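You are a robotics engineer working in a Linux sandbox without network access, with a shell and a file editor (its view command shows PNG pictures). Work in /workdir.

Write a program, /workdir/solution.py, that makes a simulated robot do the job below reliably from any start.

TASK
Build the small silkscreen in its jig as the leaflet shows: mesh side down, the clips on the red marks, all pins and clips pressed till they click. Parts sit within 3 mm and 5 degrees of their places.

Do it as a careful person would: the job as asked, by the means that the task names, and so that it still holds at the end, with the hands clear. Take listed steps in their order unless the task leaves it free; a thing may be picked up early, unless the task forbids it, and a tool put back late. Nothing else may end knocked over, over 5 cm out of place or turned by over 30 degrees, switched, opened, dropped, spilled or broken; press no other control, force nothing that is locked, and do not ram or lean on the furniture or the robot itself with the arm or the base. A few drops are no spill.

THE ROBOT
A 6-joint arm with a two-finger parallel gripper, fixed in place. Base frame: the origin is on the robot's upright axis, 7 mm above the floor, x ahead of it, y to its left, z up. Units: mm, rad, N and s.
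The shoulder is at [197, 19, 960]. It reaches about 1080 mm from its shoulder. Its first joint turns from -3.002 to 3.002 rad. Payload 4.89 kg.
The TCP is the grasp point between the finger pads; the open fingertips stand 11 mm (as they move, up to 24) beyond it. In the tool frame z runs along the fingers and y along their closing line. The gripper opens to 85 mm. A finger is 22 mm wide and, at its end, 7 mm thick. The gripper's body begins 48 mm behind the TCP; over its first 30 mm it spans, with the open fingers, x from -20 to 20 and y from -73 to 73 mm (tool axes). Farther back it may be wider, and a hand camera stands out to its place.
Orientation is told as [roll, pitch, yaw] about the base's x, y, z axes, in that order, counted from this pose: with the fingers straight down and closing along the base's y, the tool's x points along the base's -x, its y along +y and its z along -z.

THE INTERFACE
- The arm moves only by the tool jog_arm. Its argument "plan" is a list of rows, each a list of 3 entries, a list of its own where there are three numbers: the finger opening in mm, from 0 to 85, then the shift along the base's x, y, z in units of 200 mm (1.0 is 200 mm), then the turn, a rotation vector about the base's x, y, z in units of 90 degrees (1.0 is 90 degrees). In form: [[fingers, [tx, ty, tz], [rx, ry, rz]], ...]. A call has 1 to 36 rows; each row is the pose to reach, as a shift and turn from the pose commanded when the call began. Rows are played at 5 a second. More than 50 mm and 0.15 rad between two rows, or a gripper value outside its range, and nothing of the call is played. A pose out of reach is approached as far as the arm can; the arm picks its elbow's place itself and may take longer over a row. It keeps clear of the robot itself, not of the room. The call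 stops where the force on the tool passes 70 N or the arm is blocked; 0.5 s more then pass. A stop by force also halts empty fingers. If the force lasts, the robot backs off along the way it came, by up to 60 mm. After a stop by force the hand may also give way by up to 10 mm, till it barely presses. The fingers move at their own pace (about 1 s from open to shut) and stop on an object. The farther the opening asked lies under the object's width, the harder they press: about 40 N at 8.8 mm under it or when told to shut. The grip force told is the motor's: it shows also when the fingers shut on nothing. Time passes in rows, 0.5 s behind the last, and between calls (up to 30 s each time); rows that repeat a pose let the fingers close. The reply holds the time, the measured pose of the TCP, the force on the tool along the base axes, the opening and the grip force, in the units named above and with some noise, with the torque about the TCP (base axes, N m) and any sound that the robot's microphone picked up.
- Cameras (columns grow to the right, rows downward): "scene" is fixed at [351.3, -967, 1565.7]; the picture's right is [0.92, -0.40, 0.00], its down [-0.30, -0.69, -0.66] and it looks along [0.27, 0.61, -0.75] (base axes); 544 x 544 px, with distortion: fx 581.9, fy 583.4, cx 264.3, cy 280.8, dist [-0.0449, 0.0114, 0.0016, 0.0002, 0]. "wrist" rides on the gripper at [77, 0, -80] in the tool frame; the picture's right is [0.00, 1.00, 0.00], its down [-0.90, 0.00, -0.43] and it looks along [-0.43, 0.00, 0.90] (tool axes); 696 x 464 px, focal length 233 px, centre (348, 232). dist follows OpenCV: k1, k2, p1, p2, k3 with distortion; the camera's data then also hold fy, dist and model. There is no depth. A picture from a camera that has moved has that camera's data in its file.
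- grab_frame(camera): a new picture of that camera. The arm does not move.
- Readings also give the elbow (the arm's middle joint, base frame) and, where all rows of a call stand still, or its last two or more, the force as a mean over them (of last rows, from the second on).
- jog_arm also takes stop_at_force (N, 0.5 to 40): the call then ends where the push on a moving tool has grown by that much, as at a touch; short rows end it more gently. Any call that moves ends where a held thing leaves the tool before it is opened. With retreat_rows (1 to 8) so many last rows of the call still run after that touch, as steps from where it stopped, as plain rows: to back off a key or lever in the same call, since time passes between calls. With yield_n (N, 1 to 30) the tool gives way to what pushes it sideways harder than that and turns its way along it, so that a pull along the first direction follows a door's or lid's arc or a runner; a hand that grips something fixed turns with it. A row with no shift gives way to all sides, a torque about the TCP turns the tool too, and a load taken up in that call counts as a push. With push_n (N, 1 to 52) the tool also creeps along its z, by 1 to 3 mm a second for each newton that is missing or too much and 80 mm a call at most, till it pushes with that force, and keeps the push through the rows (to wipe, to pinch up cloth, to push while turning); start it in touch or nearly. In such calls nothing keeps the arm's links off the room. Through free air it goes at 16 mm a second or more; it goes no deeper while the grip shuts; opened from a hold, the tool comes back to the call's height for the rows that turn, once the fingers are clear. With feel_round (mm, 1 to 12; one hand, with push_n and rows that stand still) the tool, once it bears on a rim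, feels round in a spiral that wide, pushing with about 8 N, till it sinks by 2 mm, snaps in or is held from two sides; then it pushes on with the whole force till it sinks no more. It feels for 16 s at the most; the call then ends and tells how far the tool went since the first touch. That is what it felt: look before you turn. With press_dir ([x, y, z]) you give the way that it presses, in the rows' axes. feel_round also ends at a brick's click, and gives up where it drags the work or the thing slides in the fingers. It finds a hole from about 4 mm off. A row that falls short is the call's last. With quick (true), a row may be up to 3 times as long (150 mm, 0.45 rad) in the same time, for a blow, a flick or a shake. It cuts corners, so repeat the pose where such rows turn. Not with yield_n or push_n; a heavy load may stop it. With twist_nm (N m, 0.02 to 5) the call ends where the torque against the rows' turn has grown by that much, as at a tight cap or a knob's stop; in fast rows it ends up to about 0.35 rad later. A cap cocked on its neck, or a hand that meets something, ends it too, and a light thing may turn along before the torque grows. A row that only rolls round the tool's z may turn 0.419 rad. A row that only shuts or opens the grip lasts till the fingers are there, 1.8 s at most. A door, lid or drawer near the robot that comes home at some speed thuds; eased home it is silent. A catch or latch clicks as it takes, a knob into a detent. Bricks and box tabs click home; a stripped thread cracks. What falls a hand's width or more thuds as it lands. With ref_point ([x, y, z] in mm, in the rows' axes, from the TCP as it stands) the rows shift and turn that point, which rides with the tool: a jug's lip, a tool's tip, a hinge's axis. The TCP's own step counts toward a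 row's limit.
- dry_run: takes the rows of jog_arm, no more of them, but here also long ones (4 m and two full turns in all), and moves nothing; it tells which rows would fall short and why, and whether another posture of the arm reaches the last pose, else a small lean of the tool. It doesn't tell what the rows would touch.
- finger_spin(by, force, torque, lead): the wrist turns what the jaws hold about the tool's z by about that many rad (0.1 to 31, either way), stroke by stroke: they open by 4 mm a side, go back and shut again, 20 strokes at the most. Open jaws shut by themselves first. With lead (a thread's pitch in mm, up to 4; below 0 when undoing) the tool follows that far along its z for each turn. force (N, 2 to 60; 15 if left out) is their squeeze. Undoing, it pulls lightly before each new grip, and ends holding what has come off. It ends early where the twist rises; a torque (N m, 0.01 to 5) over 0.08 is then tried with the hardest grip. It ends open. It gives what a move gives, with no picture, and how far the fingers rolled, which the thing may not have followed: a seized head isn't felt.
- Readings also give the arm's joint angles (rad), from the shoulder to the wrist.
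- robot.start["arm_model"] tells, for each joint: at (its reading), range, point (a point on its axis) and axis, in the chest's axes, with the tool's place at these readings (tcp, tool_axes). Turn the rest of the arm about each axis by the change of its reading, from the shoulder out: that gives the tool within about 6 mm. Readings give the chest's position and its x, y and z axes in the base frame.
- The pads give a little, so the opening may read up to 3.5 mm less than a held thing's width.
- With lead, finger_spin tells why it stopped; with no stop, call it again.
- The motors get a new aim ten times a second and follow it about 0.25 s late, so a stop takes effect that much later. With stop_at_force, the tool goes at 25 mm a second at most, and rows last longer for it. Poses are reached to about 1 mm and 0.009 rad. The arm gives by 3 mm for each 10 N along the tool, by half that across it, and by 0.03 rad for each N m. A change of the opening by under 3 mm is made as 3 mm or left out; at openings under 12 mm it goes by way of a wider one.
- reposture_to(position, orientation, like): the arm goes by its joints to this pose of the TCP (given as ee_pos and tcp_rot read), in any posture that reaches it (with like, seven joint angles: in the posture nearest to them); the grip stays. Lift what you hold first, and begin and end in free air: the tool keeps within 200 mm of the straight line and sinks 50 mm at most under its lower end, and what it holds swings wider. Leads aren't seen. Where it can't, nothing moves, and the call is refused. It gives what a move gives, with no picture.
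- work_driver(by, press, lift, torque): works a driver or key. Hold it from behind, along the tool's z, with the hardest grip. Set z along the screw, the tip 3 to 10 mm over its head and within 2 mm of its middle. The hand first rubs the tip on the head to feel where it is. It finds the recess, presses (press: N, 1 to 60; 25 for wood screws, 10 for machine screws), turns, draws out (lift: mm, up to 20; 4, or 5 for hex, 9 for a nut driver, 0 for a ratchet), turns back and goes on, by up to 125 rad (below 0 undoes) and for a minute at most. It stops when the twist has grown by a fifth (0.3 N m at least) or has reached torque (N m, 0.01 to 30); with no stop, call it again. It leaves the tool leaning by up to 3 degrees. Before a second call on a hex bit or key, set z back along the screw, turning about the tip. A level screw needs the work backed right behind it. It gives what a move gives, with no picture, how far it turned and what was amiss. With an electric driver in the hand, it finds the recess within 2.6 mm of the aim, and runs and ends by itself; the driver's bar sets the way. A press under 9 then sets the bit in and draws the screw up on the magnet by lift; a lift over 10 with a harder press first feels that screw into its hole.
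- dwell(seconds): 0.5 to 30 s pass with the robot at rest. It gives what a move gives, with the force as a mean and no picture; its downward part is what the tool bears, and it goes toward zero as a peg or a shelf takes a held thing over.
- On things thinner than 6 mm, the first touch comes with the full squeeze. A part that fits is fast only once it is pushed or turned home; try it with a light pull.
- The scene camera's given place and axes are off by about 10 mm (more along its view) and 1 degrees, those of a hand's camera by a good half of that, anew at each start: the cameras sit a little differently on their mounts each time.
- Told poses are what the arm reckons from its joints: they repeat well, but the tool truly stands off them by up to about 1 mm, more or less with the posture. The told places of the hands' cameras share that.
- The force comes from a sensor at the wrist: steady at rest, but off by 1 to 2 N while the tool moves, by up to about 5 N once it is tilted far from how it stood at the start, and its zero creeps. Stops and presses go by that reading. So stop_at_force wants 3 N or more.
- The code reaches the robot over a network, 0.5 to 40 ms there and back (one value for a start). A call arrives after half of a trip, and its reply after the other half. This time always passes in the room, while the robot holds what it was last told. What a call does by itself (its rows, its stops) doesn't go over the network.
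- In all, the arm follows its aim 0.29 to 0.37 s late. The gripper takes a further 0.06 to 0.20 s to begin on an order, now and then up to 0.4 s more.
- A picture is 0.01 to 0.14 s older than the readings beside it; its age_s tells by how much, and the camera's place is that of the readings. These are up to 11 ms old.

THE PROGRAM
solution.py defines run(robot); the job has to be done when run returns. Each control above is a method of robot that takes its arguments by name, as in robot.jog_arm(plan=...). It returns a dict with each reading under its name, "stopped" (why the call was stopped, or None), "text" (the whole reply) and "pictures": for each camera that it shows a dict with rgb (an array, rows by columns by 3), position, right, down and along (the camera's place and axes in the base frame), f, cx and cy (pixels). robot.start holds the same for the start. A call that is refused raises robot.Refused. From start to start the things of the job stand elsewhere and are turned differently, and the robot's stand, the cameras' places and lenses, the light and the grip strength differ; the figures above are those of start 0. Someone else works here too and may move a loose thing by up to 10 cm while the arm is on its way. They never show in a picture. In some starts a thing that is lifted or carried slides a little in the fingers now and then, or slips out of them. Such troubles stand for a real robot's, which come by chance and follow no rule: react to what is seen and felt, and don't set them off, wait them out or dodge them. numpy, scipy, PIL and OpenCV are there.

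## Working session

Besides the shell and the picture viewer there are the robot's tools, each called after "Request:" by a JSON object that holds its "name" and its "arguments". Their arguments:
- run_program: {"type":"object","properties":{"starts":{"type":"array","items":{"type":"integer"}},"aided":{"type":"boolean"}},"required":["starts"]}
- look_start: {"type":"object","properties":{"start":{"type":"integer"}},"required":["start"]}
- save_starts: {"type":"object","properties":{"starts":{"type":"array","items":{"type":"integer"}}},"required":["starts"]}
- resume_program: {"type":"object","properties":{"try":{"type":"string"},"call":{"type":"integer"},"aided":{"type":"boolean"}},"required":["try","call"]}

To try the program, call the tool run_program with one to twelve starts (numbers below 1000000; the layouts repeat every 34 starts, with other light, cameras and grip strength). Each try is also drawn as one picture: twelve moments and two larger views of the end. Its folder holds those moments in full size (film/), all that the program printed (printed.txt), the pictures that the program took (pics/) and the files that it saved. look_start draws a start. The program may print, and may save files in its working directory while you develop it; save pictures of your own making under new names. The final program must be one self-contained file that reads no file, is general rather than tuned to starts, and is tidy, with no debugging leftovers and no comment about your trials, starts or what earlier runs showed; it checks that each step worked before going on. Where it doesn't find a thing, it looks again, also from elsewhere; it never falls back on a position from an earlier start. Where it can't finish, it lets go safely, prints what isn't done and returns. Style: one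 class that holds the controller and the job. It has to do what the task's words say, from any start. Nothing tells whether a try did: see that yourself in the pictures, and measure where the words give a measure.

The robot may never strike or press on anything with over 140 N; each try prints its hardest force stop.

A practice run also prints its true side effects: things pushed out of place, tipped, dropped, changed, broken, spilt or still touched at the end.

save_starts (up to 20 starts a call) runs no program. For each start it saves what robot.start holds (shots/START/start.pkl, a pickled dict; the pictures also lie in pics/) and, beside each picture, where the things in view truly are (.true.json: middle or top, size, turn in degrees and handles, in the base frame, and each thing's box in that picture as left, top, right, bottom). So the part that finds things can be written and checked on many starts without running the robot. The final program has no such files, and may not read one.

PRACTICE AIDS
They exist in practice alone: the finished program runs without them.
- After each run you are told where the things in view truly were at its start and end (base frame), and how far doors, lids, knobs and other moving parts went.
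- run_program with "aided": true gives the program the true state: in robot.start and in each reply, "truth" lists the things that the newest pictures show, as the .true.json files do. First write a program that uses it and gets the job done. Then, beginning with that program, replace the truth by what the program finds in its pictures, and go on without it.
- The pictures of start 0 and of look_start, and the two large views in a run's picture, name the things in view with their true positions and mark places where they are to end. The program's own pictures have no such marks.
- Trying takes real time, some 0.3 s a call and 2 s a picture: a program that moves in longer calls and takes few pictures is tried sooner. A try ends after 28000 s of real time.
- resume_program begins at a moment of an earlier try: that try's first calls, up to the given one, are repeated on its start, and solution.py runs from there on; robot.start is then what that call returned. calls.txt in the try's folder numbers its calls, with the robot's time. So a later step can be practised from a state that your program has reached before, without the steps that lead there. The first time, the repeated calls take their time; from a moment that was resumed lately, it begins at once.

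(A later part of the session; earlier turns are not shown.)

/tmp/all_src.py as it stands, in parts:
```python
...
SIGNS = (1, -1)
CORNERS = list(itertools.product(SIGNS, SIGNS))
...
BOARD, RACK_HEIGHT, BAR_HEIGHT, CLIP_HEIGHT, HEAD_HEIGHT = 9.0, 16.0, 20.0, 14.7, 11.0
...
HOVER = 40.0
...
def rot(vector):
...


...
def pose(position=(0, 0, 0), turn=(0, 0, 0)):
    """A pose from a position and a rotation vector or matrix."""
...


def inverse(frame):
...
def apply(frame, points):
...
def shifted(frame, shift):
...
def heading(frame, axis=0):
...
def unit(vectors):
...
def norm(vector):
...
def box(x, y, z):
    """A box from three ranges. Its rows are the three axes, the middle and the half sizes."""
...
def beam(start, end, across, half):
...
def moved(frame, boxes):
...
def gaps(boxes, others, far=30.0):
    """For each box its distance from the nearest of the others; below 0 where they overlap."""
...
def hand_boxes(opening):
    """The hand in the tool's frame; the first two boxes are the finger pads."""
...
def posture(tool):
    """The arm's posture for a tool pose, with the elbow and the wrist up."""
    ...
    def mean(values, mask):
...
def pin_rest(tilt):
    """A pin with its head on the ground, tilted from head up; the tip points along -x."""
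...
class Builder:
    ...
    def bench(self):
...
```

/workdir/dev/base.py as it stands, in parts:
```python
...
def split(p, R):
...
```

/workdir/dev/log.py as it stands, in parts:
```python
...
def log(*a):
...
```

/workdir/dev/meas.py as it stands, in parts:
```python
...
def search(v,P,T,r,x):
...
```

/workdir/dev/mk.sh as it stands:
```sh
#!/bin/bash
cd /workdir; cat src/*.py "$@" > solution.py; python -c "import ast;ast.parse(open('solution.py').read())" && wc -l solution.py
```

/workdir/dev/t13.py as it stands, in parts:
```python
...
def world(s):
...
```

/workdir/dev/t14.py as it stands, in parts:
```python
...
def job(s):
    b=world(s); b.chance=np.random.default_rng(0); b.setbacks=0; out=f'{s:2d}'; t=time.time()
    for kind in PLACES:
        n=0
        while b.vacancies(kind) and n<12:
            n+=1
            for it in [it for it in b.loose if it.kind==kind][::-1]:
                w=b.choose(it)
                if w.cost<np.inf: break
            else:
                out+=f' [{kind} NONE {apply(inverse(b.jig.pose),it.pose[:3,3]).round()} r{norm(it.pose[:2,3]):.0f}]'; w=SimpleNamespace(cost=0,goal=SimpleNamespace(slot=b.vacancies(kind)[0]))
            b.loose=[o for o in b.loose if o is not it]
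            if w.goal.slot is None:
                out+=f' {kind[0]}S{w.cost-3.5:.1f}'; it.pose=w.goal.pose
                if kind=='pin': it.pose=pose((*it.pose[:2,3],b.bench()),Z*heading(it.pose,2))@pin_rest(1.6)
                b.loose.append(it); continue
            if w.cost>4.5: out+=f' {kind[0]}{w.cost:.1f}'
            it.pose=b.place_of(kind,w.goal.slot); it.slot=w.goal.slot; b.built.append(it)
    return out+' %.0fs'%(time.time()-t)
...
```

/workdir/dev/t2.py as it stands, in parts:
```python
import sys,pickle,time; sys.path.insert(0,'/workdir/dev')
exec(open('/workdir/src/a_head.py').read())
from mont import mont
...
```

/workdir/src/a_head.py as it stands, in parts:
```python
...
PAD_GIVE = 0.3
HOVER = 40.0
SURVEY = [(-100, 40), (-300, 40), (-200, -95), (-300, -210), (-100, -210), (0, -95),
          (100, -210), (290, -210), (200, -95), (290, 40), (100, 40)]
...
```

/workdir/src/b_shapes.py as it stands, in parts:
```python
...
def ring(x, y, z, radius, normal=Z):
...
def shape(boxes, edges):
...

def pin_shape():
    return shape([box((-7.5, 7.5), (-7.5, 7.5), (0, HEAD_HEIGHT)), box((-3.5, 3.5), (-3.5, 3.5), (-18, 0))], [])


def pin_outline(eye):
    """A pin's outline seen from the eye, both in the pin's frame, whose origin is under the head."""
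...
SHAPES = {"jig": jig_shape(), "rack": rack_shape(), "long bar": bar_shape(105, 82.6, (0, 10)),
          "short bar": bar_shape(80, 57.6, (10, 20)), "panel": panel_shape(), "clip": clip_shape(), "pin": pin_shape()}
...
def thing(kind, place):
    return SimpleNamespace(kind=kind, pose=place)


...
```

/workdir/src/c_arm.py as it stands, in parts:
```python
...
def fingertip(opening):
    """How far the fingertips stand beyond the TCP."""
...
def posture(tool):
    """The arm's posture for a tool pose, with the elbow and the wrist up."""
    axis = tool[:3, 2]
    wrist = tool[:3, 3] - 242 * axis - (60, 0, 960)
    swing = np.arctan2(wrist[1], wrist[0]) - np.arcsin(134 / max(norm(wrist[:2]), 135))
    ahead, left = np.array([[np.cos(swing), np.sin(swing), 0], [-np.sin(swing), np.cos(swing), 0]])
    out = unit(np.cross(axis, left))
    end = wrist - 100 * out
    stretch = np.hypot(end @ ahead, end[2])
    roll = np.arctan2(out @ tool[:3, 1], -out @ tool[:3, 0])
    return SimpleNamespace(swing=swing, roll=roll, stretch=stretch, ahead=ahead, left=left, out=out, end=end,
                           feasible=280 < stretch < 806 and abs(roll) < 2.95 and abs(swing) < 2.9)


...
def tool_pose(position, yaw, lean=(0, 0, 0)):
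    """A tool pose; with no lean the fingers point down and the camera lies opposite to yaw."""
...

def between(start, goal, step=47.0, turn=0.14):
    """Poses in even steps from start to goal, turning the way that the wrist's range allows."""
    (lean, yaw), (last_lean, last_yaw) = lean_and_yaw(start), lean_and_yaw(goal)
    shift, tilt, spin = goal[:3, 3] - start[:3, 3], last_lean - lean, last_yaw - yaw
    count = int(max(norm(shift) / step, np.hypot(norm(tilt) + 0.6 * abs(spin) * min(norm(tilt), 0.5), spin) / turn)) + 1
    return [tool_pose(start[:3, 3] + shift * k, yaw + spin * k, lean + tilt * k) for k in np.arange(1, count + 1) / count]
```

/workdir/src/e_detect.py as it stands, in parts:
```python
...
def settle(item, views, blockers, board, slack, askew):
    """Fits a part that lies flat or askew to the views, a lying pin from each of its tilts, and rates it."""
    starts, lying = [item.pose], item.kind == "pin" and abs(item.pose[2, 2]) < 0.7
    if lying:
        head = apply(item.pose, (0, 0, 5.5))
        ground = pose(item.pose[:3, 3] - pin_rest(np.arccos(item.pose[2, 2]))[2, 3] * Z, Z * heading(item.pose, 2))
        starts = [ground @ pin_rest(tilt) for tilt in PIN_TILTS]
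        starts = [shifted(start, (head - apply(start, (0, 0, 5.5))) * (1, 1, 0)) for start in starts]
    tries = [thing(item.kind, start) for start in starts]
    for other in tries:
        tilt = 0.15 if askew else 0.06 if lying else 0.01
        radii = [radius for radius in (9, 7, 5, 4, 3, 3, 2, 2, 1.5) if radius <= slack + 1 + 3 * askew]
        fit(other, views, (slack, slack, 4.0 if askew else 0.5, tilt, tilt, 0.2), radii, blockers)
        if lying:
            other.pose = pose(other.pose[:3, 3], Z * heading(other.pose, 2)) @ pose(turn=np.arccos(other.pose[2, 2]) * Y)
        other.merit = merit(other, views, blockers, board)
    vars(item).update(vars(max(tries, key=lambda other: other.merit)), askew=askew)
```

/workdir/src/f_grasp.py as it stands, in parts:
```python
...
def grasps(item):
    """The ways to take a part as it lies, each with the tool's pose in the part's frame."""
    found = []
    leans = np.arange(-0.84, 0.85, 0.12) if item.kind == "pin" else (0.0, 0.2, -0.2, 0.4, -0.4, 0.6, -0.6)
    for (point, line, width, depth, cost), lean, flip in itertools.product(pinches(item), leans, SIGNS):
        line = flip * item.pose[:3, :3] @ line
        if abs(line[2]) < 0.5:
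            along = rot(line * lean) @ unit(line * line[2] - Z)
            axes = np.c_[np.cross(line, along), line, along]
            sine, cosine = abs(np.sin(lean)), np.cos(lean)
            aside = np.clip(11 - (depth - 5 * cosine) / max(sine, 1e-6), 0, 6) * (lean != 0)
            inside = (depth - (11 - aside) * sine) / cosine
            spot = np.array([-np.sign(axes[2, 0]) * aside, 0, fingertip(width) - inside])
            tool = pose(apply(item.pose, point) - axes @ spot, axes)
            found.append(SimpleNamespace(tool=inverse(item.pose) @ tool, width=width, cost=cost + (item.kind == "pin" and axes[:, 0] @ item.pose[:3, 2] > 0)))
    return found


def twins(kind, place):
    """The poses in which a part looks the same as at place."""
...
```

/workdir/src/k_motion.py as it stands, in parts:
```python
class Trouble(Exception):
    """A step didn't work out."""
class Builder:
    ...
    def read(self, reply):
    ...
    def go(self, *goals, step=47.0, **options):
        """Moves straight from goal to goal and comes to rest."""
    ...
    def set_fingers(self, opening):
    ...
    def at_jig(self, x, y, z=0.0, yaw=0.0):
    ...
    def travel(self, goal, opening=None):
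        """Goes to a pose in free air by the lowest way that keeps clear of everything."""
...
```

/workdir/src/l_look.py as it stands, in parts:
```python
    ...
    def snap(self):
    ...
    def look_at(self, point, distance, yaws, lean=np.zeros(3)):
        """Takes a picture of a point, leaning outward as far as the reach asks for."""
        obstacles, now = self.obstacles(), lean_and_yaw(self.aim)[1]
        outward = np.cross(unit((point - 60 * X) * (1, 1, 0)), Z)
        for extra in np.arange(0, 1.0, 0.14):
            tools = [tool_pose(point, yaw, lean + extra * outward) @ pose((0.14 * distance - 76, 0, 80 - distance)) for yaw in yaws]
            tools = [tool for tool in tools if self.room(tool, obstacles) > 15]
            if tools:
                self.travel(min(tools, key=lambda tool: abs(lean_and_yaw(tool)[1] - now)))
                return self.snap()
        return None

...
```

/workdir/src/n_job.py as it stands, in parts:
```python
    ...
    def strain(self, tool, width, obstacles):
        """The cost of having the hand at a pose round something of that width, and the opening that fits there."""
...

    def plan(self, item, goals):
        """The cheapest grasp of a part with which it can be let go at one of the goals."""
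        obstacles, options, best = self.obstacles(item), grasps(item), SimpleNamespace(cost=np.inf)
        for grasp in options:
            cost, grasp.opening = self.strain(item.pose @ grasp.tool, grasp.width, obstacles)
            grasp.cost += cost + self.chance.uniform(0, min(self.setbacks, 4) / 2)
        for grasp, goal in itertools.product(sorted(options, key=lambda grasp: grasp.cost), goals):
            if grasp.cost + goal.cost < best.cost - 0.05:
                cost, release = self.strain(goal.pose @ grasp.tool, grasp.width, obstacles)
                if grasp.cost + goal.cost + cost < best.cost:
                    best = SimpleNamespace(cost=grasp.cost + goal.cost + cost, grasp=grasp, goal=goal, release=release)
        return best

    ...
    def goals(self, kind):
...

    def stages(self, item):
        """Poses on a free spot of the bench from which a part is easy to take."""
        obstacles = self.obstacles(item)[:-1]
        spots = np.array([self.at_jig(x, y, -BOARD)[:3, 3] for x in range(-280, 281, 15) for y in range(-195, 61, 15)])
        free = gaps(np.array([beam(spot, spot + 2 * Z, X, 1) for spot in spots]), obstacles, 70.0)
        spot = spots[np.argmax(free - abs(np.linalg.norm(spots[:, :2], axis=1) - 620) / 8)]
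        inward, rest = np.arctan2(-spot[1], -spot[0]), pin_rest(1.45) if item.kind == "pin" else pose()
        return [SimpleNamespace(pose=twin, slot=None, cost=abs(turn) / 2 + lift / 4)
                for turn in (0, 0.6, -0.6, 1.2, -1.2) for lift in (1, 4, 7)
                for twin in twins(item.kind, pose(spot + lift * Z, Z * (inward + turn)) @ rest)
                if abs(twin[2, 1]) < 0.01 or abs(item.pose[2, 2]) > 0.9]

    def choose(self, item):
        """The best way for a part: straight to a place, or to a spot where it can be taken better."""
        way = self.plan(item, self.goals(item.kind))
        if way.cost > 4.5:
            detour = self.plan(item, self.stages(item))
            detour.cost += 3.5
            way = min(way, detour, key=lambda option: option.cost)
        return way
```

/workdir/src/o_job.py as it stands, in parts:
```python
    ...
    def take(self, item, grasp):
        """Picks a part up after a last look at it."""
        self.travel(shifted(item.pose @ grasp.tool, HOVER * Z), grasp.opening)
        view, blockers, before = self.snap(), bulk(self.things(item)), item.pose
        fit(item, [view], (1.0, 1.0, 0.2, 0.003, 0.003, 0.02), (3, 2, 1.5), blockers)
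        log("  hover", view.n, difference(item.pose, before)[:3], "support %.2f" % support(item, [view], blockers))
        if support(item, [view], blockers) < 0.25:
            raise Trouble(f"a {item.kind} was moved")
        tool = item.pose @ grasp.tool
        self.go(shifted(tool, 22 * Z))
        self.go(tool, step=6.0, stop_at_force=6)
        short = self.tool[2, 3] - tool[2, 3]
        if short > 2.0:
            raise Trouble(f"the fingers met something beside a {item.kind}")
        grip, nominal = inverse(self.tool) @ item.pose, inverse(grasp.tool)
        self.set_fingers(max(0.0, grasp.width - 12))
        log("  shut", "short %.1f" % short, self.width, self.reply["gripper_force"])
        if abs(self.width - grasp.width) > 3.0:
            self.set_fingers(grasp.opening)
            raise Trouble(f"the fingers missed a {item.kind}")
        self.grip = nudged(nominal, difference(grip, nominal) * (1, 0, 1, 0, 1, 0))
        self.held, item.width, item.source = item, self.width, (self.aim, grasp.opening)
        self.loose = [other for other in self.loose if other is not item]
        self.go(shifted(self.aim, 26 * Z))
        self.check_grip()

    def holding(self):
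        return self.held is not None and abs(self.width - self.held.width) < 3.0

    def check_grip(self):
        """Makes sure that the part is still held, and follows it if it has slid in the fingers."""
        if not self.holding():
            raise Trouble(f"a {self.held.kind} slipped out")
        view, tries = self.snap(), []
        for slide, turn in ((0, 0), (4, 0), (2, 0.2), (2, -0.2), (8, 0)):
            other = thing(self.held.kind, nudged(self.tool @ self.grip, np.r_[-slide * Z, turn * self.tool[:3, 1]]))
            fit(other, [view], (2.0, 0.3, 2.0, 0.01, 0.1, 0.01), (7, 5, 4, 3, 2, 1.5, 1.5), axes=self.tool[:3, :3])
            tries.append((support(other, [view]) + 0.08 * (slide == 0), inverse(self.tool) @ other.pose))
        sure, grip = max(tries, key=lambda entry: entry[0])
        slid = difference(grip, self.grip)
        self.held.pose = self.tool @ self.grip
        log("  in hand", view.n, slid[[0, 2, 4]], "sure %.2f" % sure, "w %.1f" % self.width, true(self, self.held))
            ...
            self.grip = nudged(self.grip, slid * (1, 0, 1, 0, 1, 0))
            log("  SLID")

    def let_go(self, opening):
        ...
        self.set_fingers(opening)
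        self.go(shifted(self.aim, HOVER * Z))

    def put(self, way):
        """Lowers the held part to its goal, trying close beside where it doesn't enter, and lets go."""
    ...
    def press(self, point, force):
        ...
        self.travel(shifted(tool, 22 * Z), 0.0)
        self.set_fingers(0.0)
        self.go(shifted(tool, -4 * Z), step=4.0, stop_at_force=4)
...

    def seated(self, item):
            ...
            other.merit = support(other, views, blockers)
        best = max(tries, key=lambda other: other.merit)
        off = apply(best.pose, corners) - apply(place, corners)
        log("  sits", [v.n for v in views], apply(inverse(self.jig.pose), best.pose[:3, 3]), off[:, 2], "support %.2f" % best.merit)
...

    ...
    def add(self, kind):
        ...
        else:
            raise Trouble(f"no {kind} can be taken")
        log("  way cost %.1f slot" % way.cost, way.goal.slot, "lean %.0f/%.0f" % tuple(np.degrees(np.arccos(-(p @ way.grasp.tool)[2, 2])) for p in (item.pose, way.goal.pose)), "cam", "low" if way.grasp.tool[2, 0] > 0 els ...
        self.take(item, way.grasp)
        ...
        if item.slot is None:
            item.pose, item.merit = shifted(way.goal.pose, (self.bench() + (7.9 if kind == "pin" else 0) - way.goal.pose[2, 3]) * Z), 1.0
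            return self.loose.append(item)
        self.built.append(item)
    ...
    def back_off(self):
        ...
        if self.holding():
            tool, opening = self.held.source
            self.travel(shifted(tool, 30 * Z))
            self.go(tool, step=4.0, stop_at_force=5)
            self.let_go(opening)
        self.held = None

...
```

View /workdir/view/a.png

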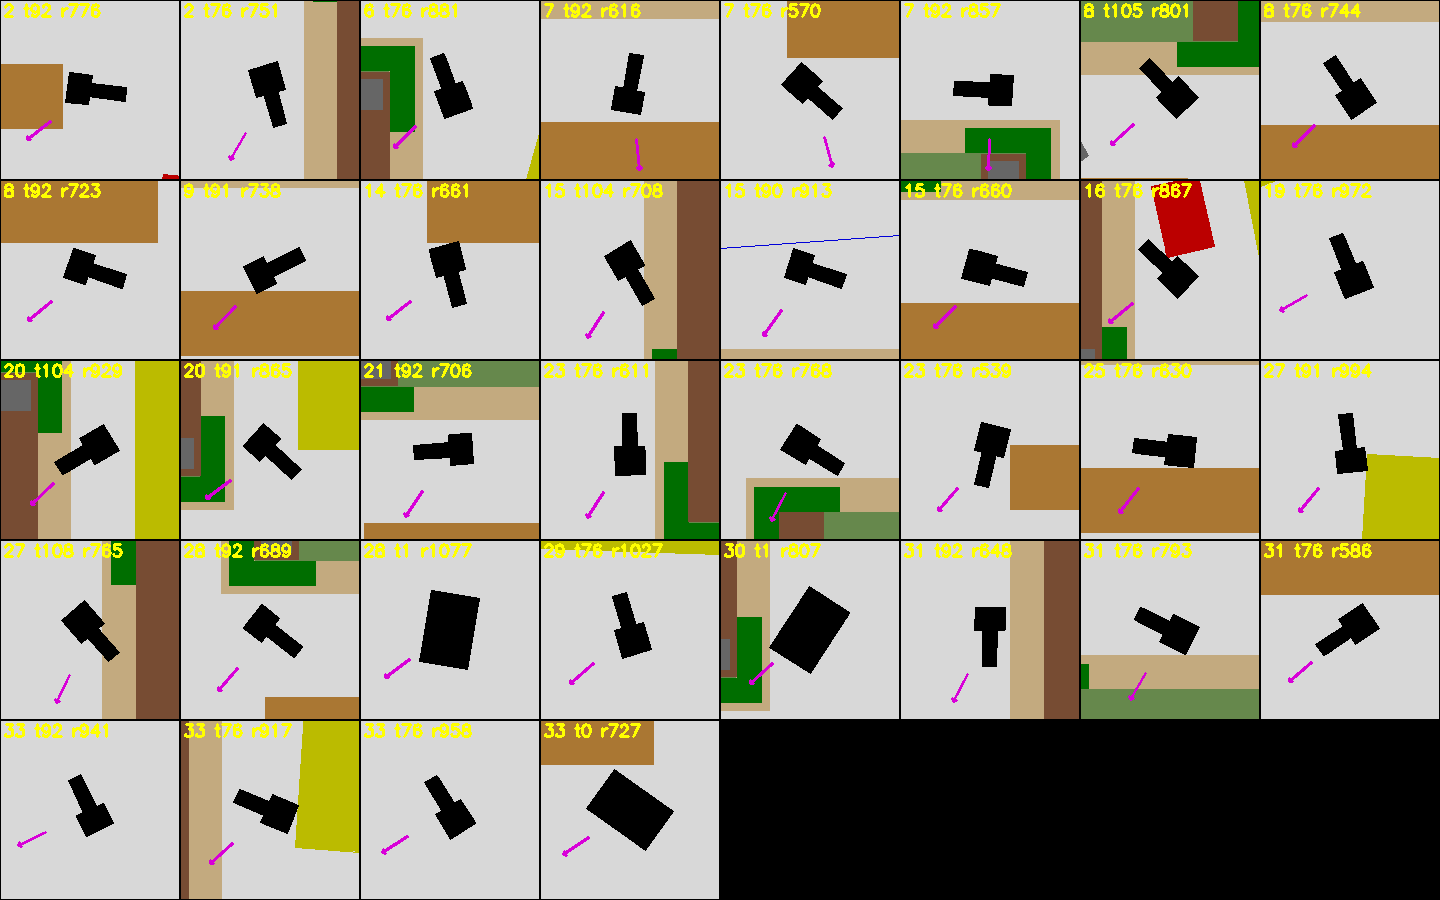

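```bash
cd /workdir && python - <<'E'
p='/workdir/src/b_shapes.py'; s=open(p).read()
s=s.replace('''def pin_shape():
    return shape([box((-7.5, 7.5), (-7.5, 7.5), (0, HEAD_HEIGHT)), box((-3.5, 3.5), (-3.5, 3.5), (-18, 0))], [])
''','''def pin_shape():
    rings = [(z, 8) for z in (11, 8, 5.5, 3, 0)] + [(11, 4)] + [(z, 4) for z in (-3, -6, -9, -12, -15)] + [(-18, 2.3)]
    return shape([box((-7.5, 7.5), (-7.5, 7.5), (0, HEAD_HEIGHT)), box((-3.5, 3.5), (-3.5, 3.5), (-18, 0))],
                 sum((ring(0, 0, z, radius) for z, radius in rings), []))
''')
open(p,'w').write(s)
p='/workdir/src/f_grasp.py'; s=open(p).read()
s=s.replace('''width=width, cost=cost + (item.kind == "pin" and axes[:, 0] @ item.pose[:3, 2] > 0)))
    return found
''','''width=width, exact=True, cost=cost + (item.kind == "pin" and axes[:, 0] @ item.pose[:3, 2] > 0)))
    return found


def rough_grasps(item):
    """Pinches from any side that hold a part well enough to fetch it out of a tight or far spot."""
    points, found = apply(item.pose, SHAPES[item.kind].edges[:, 0]), []
    middle, ground = points.mean(axis=0), points[:, 2].min()
    for yaw, lean, aside, lift in itertools.product(np.arange(24) * np.pi / 12, (0, 0.15, 0.3, 0.5), range(-15, 16, 3), (1.6, 5.0)):
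        tool = tool_pose(middle, yaw, lean * outward(middle))
        local = (points - middle) @ tool[:3, :3]
        between_pads = local[abs(local[:, 0] - aside) < 12, 1]
        if len(between_pads) < 10 or np.ptp(between_pads) > 50:
            continue
        width, centre = np.ptp(between_pads), (between_pads.min() + between_pads.max()) / 2
        lowest = apply(tool, [(aside + s * 11, centre + t * (width / 2 + 12), fingertip(width)) for s, t in CORNERS])[:, 2].min()
        shift = np.array([aside, centre, (ground + lift - lowest) / tool[2, 2]])
        local = local - shift
        margin = np.minimum(11 - abs(local[:, 0]), fingertip(width) + 1 - local[:, 2])
        left, right = ((margin > 2.5) & (s * local[:, 1] > width / 2 - 0.7) for s in SIGNS)
        if left.any() and right.any():
            skew = np.linalg.norm(local[left, None, ::2] - local[right, ::2], axis=2).min() / width
            if skew < 0.4:
                cost = 1.0 + 4 * skew + max(0.0, 5 - min(margin[left].max(), margin[right].max())) / 2
                found.append(SimpleNamespace(tool=inverse(item.pose) @ tool @ pose(shift), width=width, exact=False, cost=cost))
    return found
''')
open(p,'w').write(s)
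p='/workdir/src/c_arm.py'; s=open(p).read()
s=s.replace('''def between(start''','''def outward(point):
    """The rotation vector that leans a tool's fingers away from the robot by 1 rad."""
    return np.cross(unit((point - 60 * X) * (1, 1, 0)), Z)


def backed(tool, distance):
    """The tool drawn upward along the faces of its pads."""
    return shifted(tool, distance * unit(Z - tool[2, 1] * tool[:3, 1]))


def between(start''')
open(p,'w').write(s)
p='/workdir/src/l_look.py'; s=open(p).read()
s=s.replace('''        outward = np.cross(unit((point - 60 * X) * (1, 1, 0)), Z)
''','').replace("lean + extra * outward)","lean + extra * outward(point))")
open(p,'w').write(s)
p='/workdir/src/n_job.py'; s=open(p).read()
s=s.replace('''    def plan(self, item, goals):
        """The cheapest grasp of a part with which it can be let go at one of the goals."""
        obstacles, options, best = self.obstacles(item), grasps(item), SimpleNamespace(cost=np.inf)
''','''    def plan(self, item, options, goals):
        """The cheapest of some grasps of a part with which it can be let go at one of the goals."""
        obstacles, best = self.obstacles(item), SimpleNamespace(cost=np.inf)
''')
a=s.index("    def stages(self"); 
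s=s[:a]+'''    def stages(self, item):
        """Poses on a free spot of the bench from which a part is easy to take: laid down well, or as it lies."""
        size = np.linalg.norm(SHAPES[item.kind].edges[:, 0, :2], axis=1).max()
        spots = np.array([self.at_jig(x, y, -BOARD)[:3, 3] for x in range(-280, 281, 15) for y in range(-195, 61, 15) if y - size > -230])
        free = gaps(np.array([beam(spot, spot + 2 * Z, X, 1) for spot in spots]), self.obstacles()[:-1], size + 60)
        spot = spots[np.argmax(free - abs(np.linalg.norm(spots[:, :2], axis=1) - 620) / 10)]
        pin, lowest = item.kind == "pin", apply(item.pose, SHAPES[item.kind].edges[:, 0])[:, 2].min()
        as_it_lies = pose((0, 0, item.pose[2, 3] - lowest), rot(-Z * heading(item.pose, 2 * pin)) @ item.pose[:3, :3])
        rests = [(as_it_lies, 3.0 * (item.pose[2, 2] < -0.7))] + [(twin, 0.0) for twin in twins(item.kind, pin_rest(1.45) if pin else pose())
                                                                if abs(twin[2, 1]) < 0.01 or abs(item.pose[2, 2]) > 0.9]
        return [SimpleNamespace(pose=pose(spot + lift * Z, Z * (np.arctan2(-spot[1], -spot[0]) + turn)) @ rest, slot=None, cost=cost + abs(turn) / 2 + lift / 4)
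                for turn in (0, 0.6, -0.6, 1.2, -1.2) for lift in (1, 4, 7) for rest, cost in rests]

    def detour(self, item):
        way = self.plan(item, grasps(item), self.stages(item))
        if way.cost > 2.0:
            way = min(way, self.plan(item, rough_grasps(item), self.stages(item)), key=lambda option: option.cost)
        way.cost += 3.0
        return way

    def choose(self, item):
        """The best way for a part: straight to a place, or to a spot where it can be taken better."""
        way = self.plan(item, grasps(item), self.goals(item.kind))
        return way if way.cost < 4.5 else min(way, self.detour(item), key=lambda option: option.cost)
'''
open(p,'w').write(s)
p='/workdir/src/o_job.py'; s=open(p).read()
s=s.replace("self.travel(shifted(item.pose @ grasp.tool, HOVER * Z), grasp.opening)","self.travel(backed(item.pose @ grasp.tool, HOVER), grasp.opening)")
s=s.replace("        self.go(shifted(tool, 22 * Z))\n        self.go(tool, step=6.0","        self.go(backed(tool, 22))\n        self.go(tool, step=6.0")
s=s.replace("self.set_fingers(max(0.0, grasp.width - 12))","self.set_fingers(0.0)")
s=s.replace('''        if abs(self.width - grasp.width) > 3.0:
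''','''        if self.width < 3.0 or (grasp.exact and abs(self.width - grasp.width) > 2.5):
''')
s=s.replace("self.held, item.width, item.source = item, self.width, (self.aim, grasp.opening)","self.held, item.grasp, item.source = item, grasp, self.aim")
s=s.replace("return self.held is not None and abs(self.width - self.held.width) < 3.0","return self.held is not None and self.width > 3.0")
s=s.replace('''        view, tries = self.snap(), []
''','''        if not self.held.grasp.exact:
            return
        if abs(self.width - self.held.grasp.width) > 2.5:
            raise Trouble(f"a {self.held.kind} has turned in the fingers")
        view, tries = self.snap(), []
''')
s=s.replace('''            tool, opening = self.held.source
            self.travel(shifted(tool, 30 * Z))
            self.go(tool, step=4.0, stop_at_force=5)
            self.let_go(opening)''','''            self.travel(shifted(self.held.source, 30 * Z))
            self.go(self.held.source, step=4.0, stop_at_force=5)
            self.let_go(self.held.grasp.opening)''')
s=s.replace("        self.go(shifted(self.aim, HOVER * Z))\n\n    def put","        self.go(backed(self.aim, HOVER))\n\n    def put")
s=s.replace('''way.grasp.opening, way.release)''','''way.grasp.opening, way.release, "" if way.grasp.exact else "ROUGH")''')
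open(p,'w').write(s)
p='/workdir/src/k_motion.py'; s=open(p).read()
open(p,'w').write(s)
p='/workdir/dev/t14.py'; s=open(p).read()
s=s.replace("out+=f' {kind[0]}S{w.cost-3.5:.1f}'","out+=f' {kind[0]}{\"S\" if w.grasp.exact else \"R%.0f:\"%w.grasp.width}{w.cost-3:.1f}'")
open(p,'w').write(s)
E
OMP_NUM_THREADS=1 python dev/t14.py
```

```text
 0 pS0.6 5s
 1 4s
 2 pR31:1.6 pR9:1.4 cS1.5 6s
 3 4s
 4 pS1.6 4s
 5 4s
 6 pS0.6 pR31:2.2 pS1.2 pS1.2 pS1.2 pS1.2 pS1.2 pS1.2 pS1.2 pS1.2 7s
 7 pR31:1.3 pR31:1.3 pS3.6 pR9:1.4 pS1.1 pS0.6 11s
 8 pR31:1.4 pR17:3.0 pR19:2.6 cS1.6 7s
 9 pR31:1.5 4s
10 cS0.8 cR44:1.3 5s
11 cR43:1.7 4s
12 pS0.5 5s
13 pR29:1.3 pS1.3 pS1.3 pS1.3 pS1.3 pS1.3 pS1.3 pS1.3 pS1.3 pS1.3 8s
14 pR31:1.5 pR9:1.5 pS0.6 cS0.9 5s
15 pR31:1.4 pS1.0 pR31:1.4 pS1.0 pR17:4.5 pS1.0 cS0.8 9s
16 pR19:2.0 pR19:4.3 6s
17 pS0.5 4s
18 pS2.0 pS0.5 cS0.8 4s
19 pR16:1.8 4s
20 pR31:2.0 pS0.5 pR19:2.0 pS1.0 6s
21 pR29:1.3 pS1.0 pS0.6 6s
22 pS1.6 cS0.8 5s
23 pR31:1.3 pS1.2 pS1.2 pS1.2 pS1.2 pS1.2 pS1.2 pS1.2 pS1.2 pS1.2 pS1.2 pS1.2 6s
24 4s
25 pS0.8 pR31:1.5 6s
26 pS0.6 4s
27 pR20:2.4 pS1.0 pR8:2.2 pS1.0 8s
28 pR31:1.6 pS0.6 [clip NONE [325.  -4.  -9.] r1077] 6s
29 pR17:2.6 cS0.8 4s
30 pS0.7 pS0.5 pS0.5 cR37:1.3 cS0.8 6s
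31 pR31:1.6 pS1.3 pS1.3 pS1.3 pS1.3 pS1.3 pS1.3 pS1.3 pS1.3 pS1.3 pS1.3 pS1.3 7s
32 pS0.8 pS0.6 pS0.5 cS0.8 4s
33 pR19:1.5 pR16:1.6 pR18:2.7 pR31:1.3 cR25:1.5 7s
```

```bash
cd /workdir && python - <<'E'
p='/workdir/src/n_job.py'; s=open(p).read()
s=s.replace("pin_rest(1.45) if pin","PIN_LYING if pin")
s=s.replace("        way.cost += 3.0\n","        way.cost += 4.0\n")
s=s.replace("return way if way.cost < 4.5 else min(","return way if way.cost < 5.5 + 3 * item.fetched else min(")
open(p,'w').write(s)
p='/workdir/src/b_shapes.py'; s=open(p).read()
s=s.replace("return SimpleNamespace(kind=kind, pose=place)","return SimpleNamespace(kind=kind, pose=place, slot=None, askew=False, fetched=0)")
open(p,'w').write(s)
p='/workdir/src/e_detect.py'; s=open(p).read()
s=s.replace("    vars(item).update(vars(max(tries, key=lambda other: other.merit)), askew=askew)","    best = max(tries, key=lambda other: other.merit)\n    item.pose, item.merit, item.askew = best.pose, best.merit, askew")
open(p,'w').write(s)
p='/workdir/src/o_job.py'; s=open(p).read()
s=s.replace('''            item.pose, item.merit = shifted(way.goal.pose, (self.bench() + (7.9 if kind == "pin" else 0) - way.goal.pose[2, 3]) * Z), 1.0
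''','''            item.pose = shifted(way.goal.pose, (self.bench() - apply(way.goal.pose, SHAPES[kind].edges[:, 0])[:, 2].min()) * Z)
            item.merit, item.fetched = 1.0, item.fetched + 1
''')
open(p,'w').write(s)
p='/workdir/dev/t14.py'; s=open(p).read()
s=s.replace("b.loose.append(it); continue","it.fetched+=1; b.loose.append(it); continue").replace("w.cost-3","w.cost-4")
open(p,'w').write(s)
E
cat > dev/t16.py <<'E'
exec(open('/workdir/dev/t13.py').read().split('def job')[0])
b=world(28); it=max((i for i in b.loose if i.kind=='clip'),key=lambda i:norm(i.pose[:2,3])); print(it.pose[:3,3],norm(it.pose[:2,3]-(60,0)))
for l in (0,.15,.3,.4,.5,.6,.7,.8):
    t=tool_pose(it.pose[:3,3]+25*Z,0,l*outward(it.pose[:3,3])); print(l,round(posture(t).stretch),round(posture(shifted(t,40*Z)).stretch))
G=rough_grasps(it); print(len(G),sorted({round(float(np.arccos(-(it.pose@g.tool)[2,2])),2) for g in G}))
for g in G:
    t=it.pose@g.tool
    if posture(t).feasible: print(round(g.cost,1),round(g.width),b.strain(t,g.width,b.obstacles(it)),gaps(moved(t,hand_boxes(g.width+6)),b.obstacles(it)).round(1)); 
E
python dev/t16.py | head -20
```

```text
[ 620.989 -880.482  735.802] 1044.0098248972774
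0 936 939
0.15 900 902
0.3 868 869
0.4 848 848
0.5 831 830
0.6 816 815
0.7 805 802
0.8 796 792
314 [0.5, nan, nan, nan, nan, nan, nan, nan, nan, nan, nan, nan, nan, nan, nan, nan, nan, nan, nan, nan, nan, nan, nan, nan, nan, nan, nan, nan, nan, nan, nan, nan, nan, nan, nan, nan, nan, nan, nan, nan, nan, nan, nan, nan, nan, nan, nan, nan, nan, nan, nan, nan, nan, nan, nan, nan, nan, nan, nan, nan, nan, nan, nan, nan, nan, nan, nan, nan, nan, nan, nan, nan, nan, nan, nan, nan, nan, nan, nan, nan, nan, nan, nan, nan, nan, nan, nan, nan, nan, nan, nan, nan, nan, 0.15, nan, nan, nan, nan, nan, nan, nan, nan, nan, nan, nan, nan, nan, nan, nan, nan, nan, nan, nan, nan, nan, nan, nan, nan, nan, nan, nan, nan, nan, nan, nan, nan, nan, nan, nan, nan, nan, nan, nan, nan, nan, nan, nan, nan, 0.3, nan, nan, nan, nan, nan, nan, nan, nan, nan, nan, nan, nan, nan, nan, nan, nan, nan, nan, nan, nan, nan, nan, nan, nan, nan, nan, nan, nan, nan, nan, nan, nan, nan, nan, nan, nan, nan, nan, nan, nan, nan, nan, nan, nan]/workdir/dev/t16.py:5: RuntimeWarning: invalid value encountered in arccos
  G=rough_grasps(it); print(len(G),sorted({round(float(np.arccos(-(it.pose@g.tool)[2,2])),2) for g in G}))
```

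```bash
cd /workdir && python - <<'E'
p='/workdir/src/f_grasp.py'; s=open(p).read()
s=s.replace('''    for yaw, lean, aside, lift in itertools.product(np.arange(24) * np.pi / 12, (0, 0.15, 0.3, 0.5), range(-15, 16, 3), (1.6, 5.0)):
''','''    leans = [lean for lean in np.arange(0, 1.0, 0.14) if posture(tool_pose(middle + 20 * Z, 0, lean * outward(middle))).stretch < FULL_STRETCH]
    for yaw, lean, aside, lift in itertools.product(np.arange(24) * np.pi / 12, leans[:4], range(-15, 16, 3), (1.6, 5.0)):
''')
open(p,'w').write(s)
p='/workdir/src/c_arm.py'; s=open(p).read()
s=s.replace("280 < stretch < 806","280 < stretch < FULL_STRETCH")
open(p,'w').write(s)
p='/workdir/src/a_head.py'; s=open(p).read()
s=s.replace("HOVER = 40.0\n","FULL_STRETCH = 806.0\nHOVER = 40.0\n")
open(p,'w').write(s)
E
OMP_NUM_THREADS=1 python dev/t14.py | tr '\n' ';'; dev/mk.sh dev/log.py; cat > dev/sum.py <<'E'
import sys,glob,re
for d in sorted(glob.glob(f'/workdir/runs/{sys.argv[1]}_start*'),key=lambda d:int(d.split('start')[1])):
    try: L=open(d+'/log.txt').read().split('\n')
    except Exception: print(d,'no log'); continue
    ev=[l for l in L if re.search('TROUBLE|GAVE|SLID',l)]
    print(d.split('/')[-1],L[-2][:40].strip(),'| snaps',sum('snap' in l for l in L),'presses',sum(' press ' in l for l in L),'puts',sum(' put ' in l for l in L),'stages',sum('slot None' in l for l in L),'slid',sum('SLID' in l for l in L))
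    for l in ev:
        if 'SLID' not in l: print('     ',re.sub(r'stopped in row \d+: ','',l)[:150])
E
```

```text
 0 pS0.6 4s; 1 3s; 2 pR31:1.6 pR9:1.4 cS1.5 5s; 3 3s; 4 pS1.6 4s; 5 4s; 6 p4.5 pR31:2.2 p6.1 5s; 7 pR30:1.3 pR31:1.3 pS3.6 pR9:1.4 p4.6 10s; 8 pR31:1.3 pR17:3.0 pR19:2.8 cS1.6 6s; 9 pR31:1.5 4s;10 cS0.8 cR44:1.3 5s;11 cR43:1.7 4s;12 pS0.5 4s;13 pR31:1.3 p6.1 6s;14 pR20:1.5 pR9:1.5 pS0.6 cS0.9 5s;15 pR31:1.4 p5.1 pR31:1.3 p5.5 pR19:3.4 p5.5 cS0.8 7s;16 p5.0 pR19:4.3 4s;17 pS0.5 4s;18 pS2.0 pS0.5 cS0.8 4s;19 pR16:1.7 4s;20 pR31:2.0 p5.5 pR19:2.0 p4.9 6s;21 pR29:1.3 p5.1 p5.3 4s;22 pS1.6 cS0.8 5s;23 pR31:1.3 p5.7 pR18:1.6 p5.7 pR19:2.2 p6.1 pR31:1.7 p6.1 6s;24 4s;25 p5.1 pR31:1.5 5s;26 pS0.6 4s;27 pR20:2.4 p5.1 pR9:2.1 p5.1 6s;28 pR31:1.6 pS0.5 cR43:4.1 5s;29 [pin NONE [251. -35.  -1.] r1027] cS0.8 4s;30 pS0.7 pS0.5 pS0.5 cR37:1.3 cS0.8 6s;31 pR31:1.6 p5.7 pR31:1.7 p5.7 pR30:1.5 p6.1 5s;32 pS0.8 pS0.5 pS0.5 cS0.8 4s;33 pR19:1.5 pR16:1.5 pR18:2.7 pR31:1.3 cR25:1.5 6s;1276 solution.py
```

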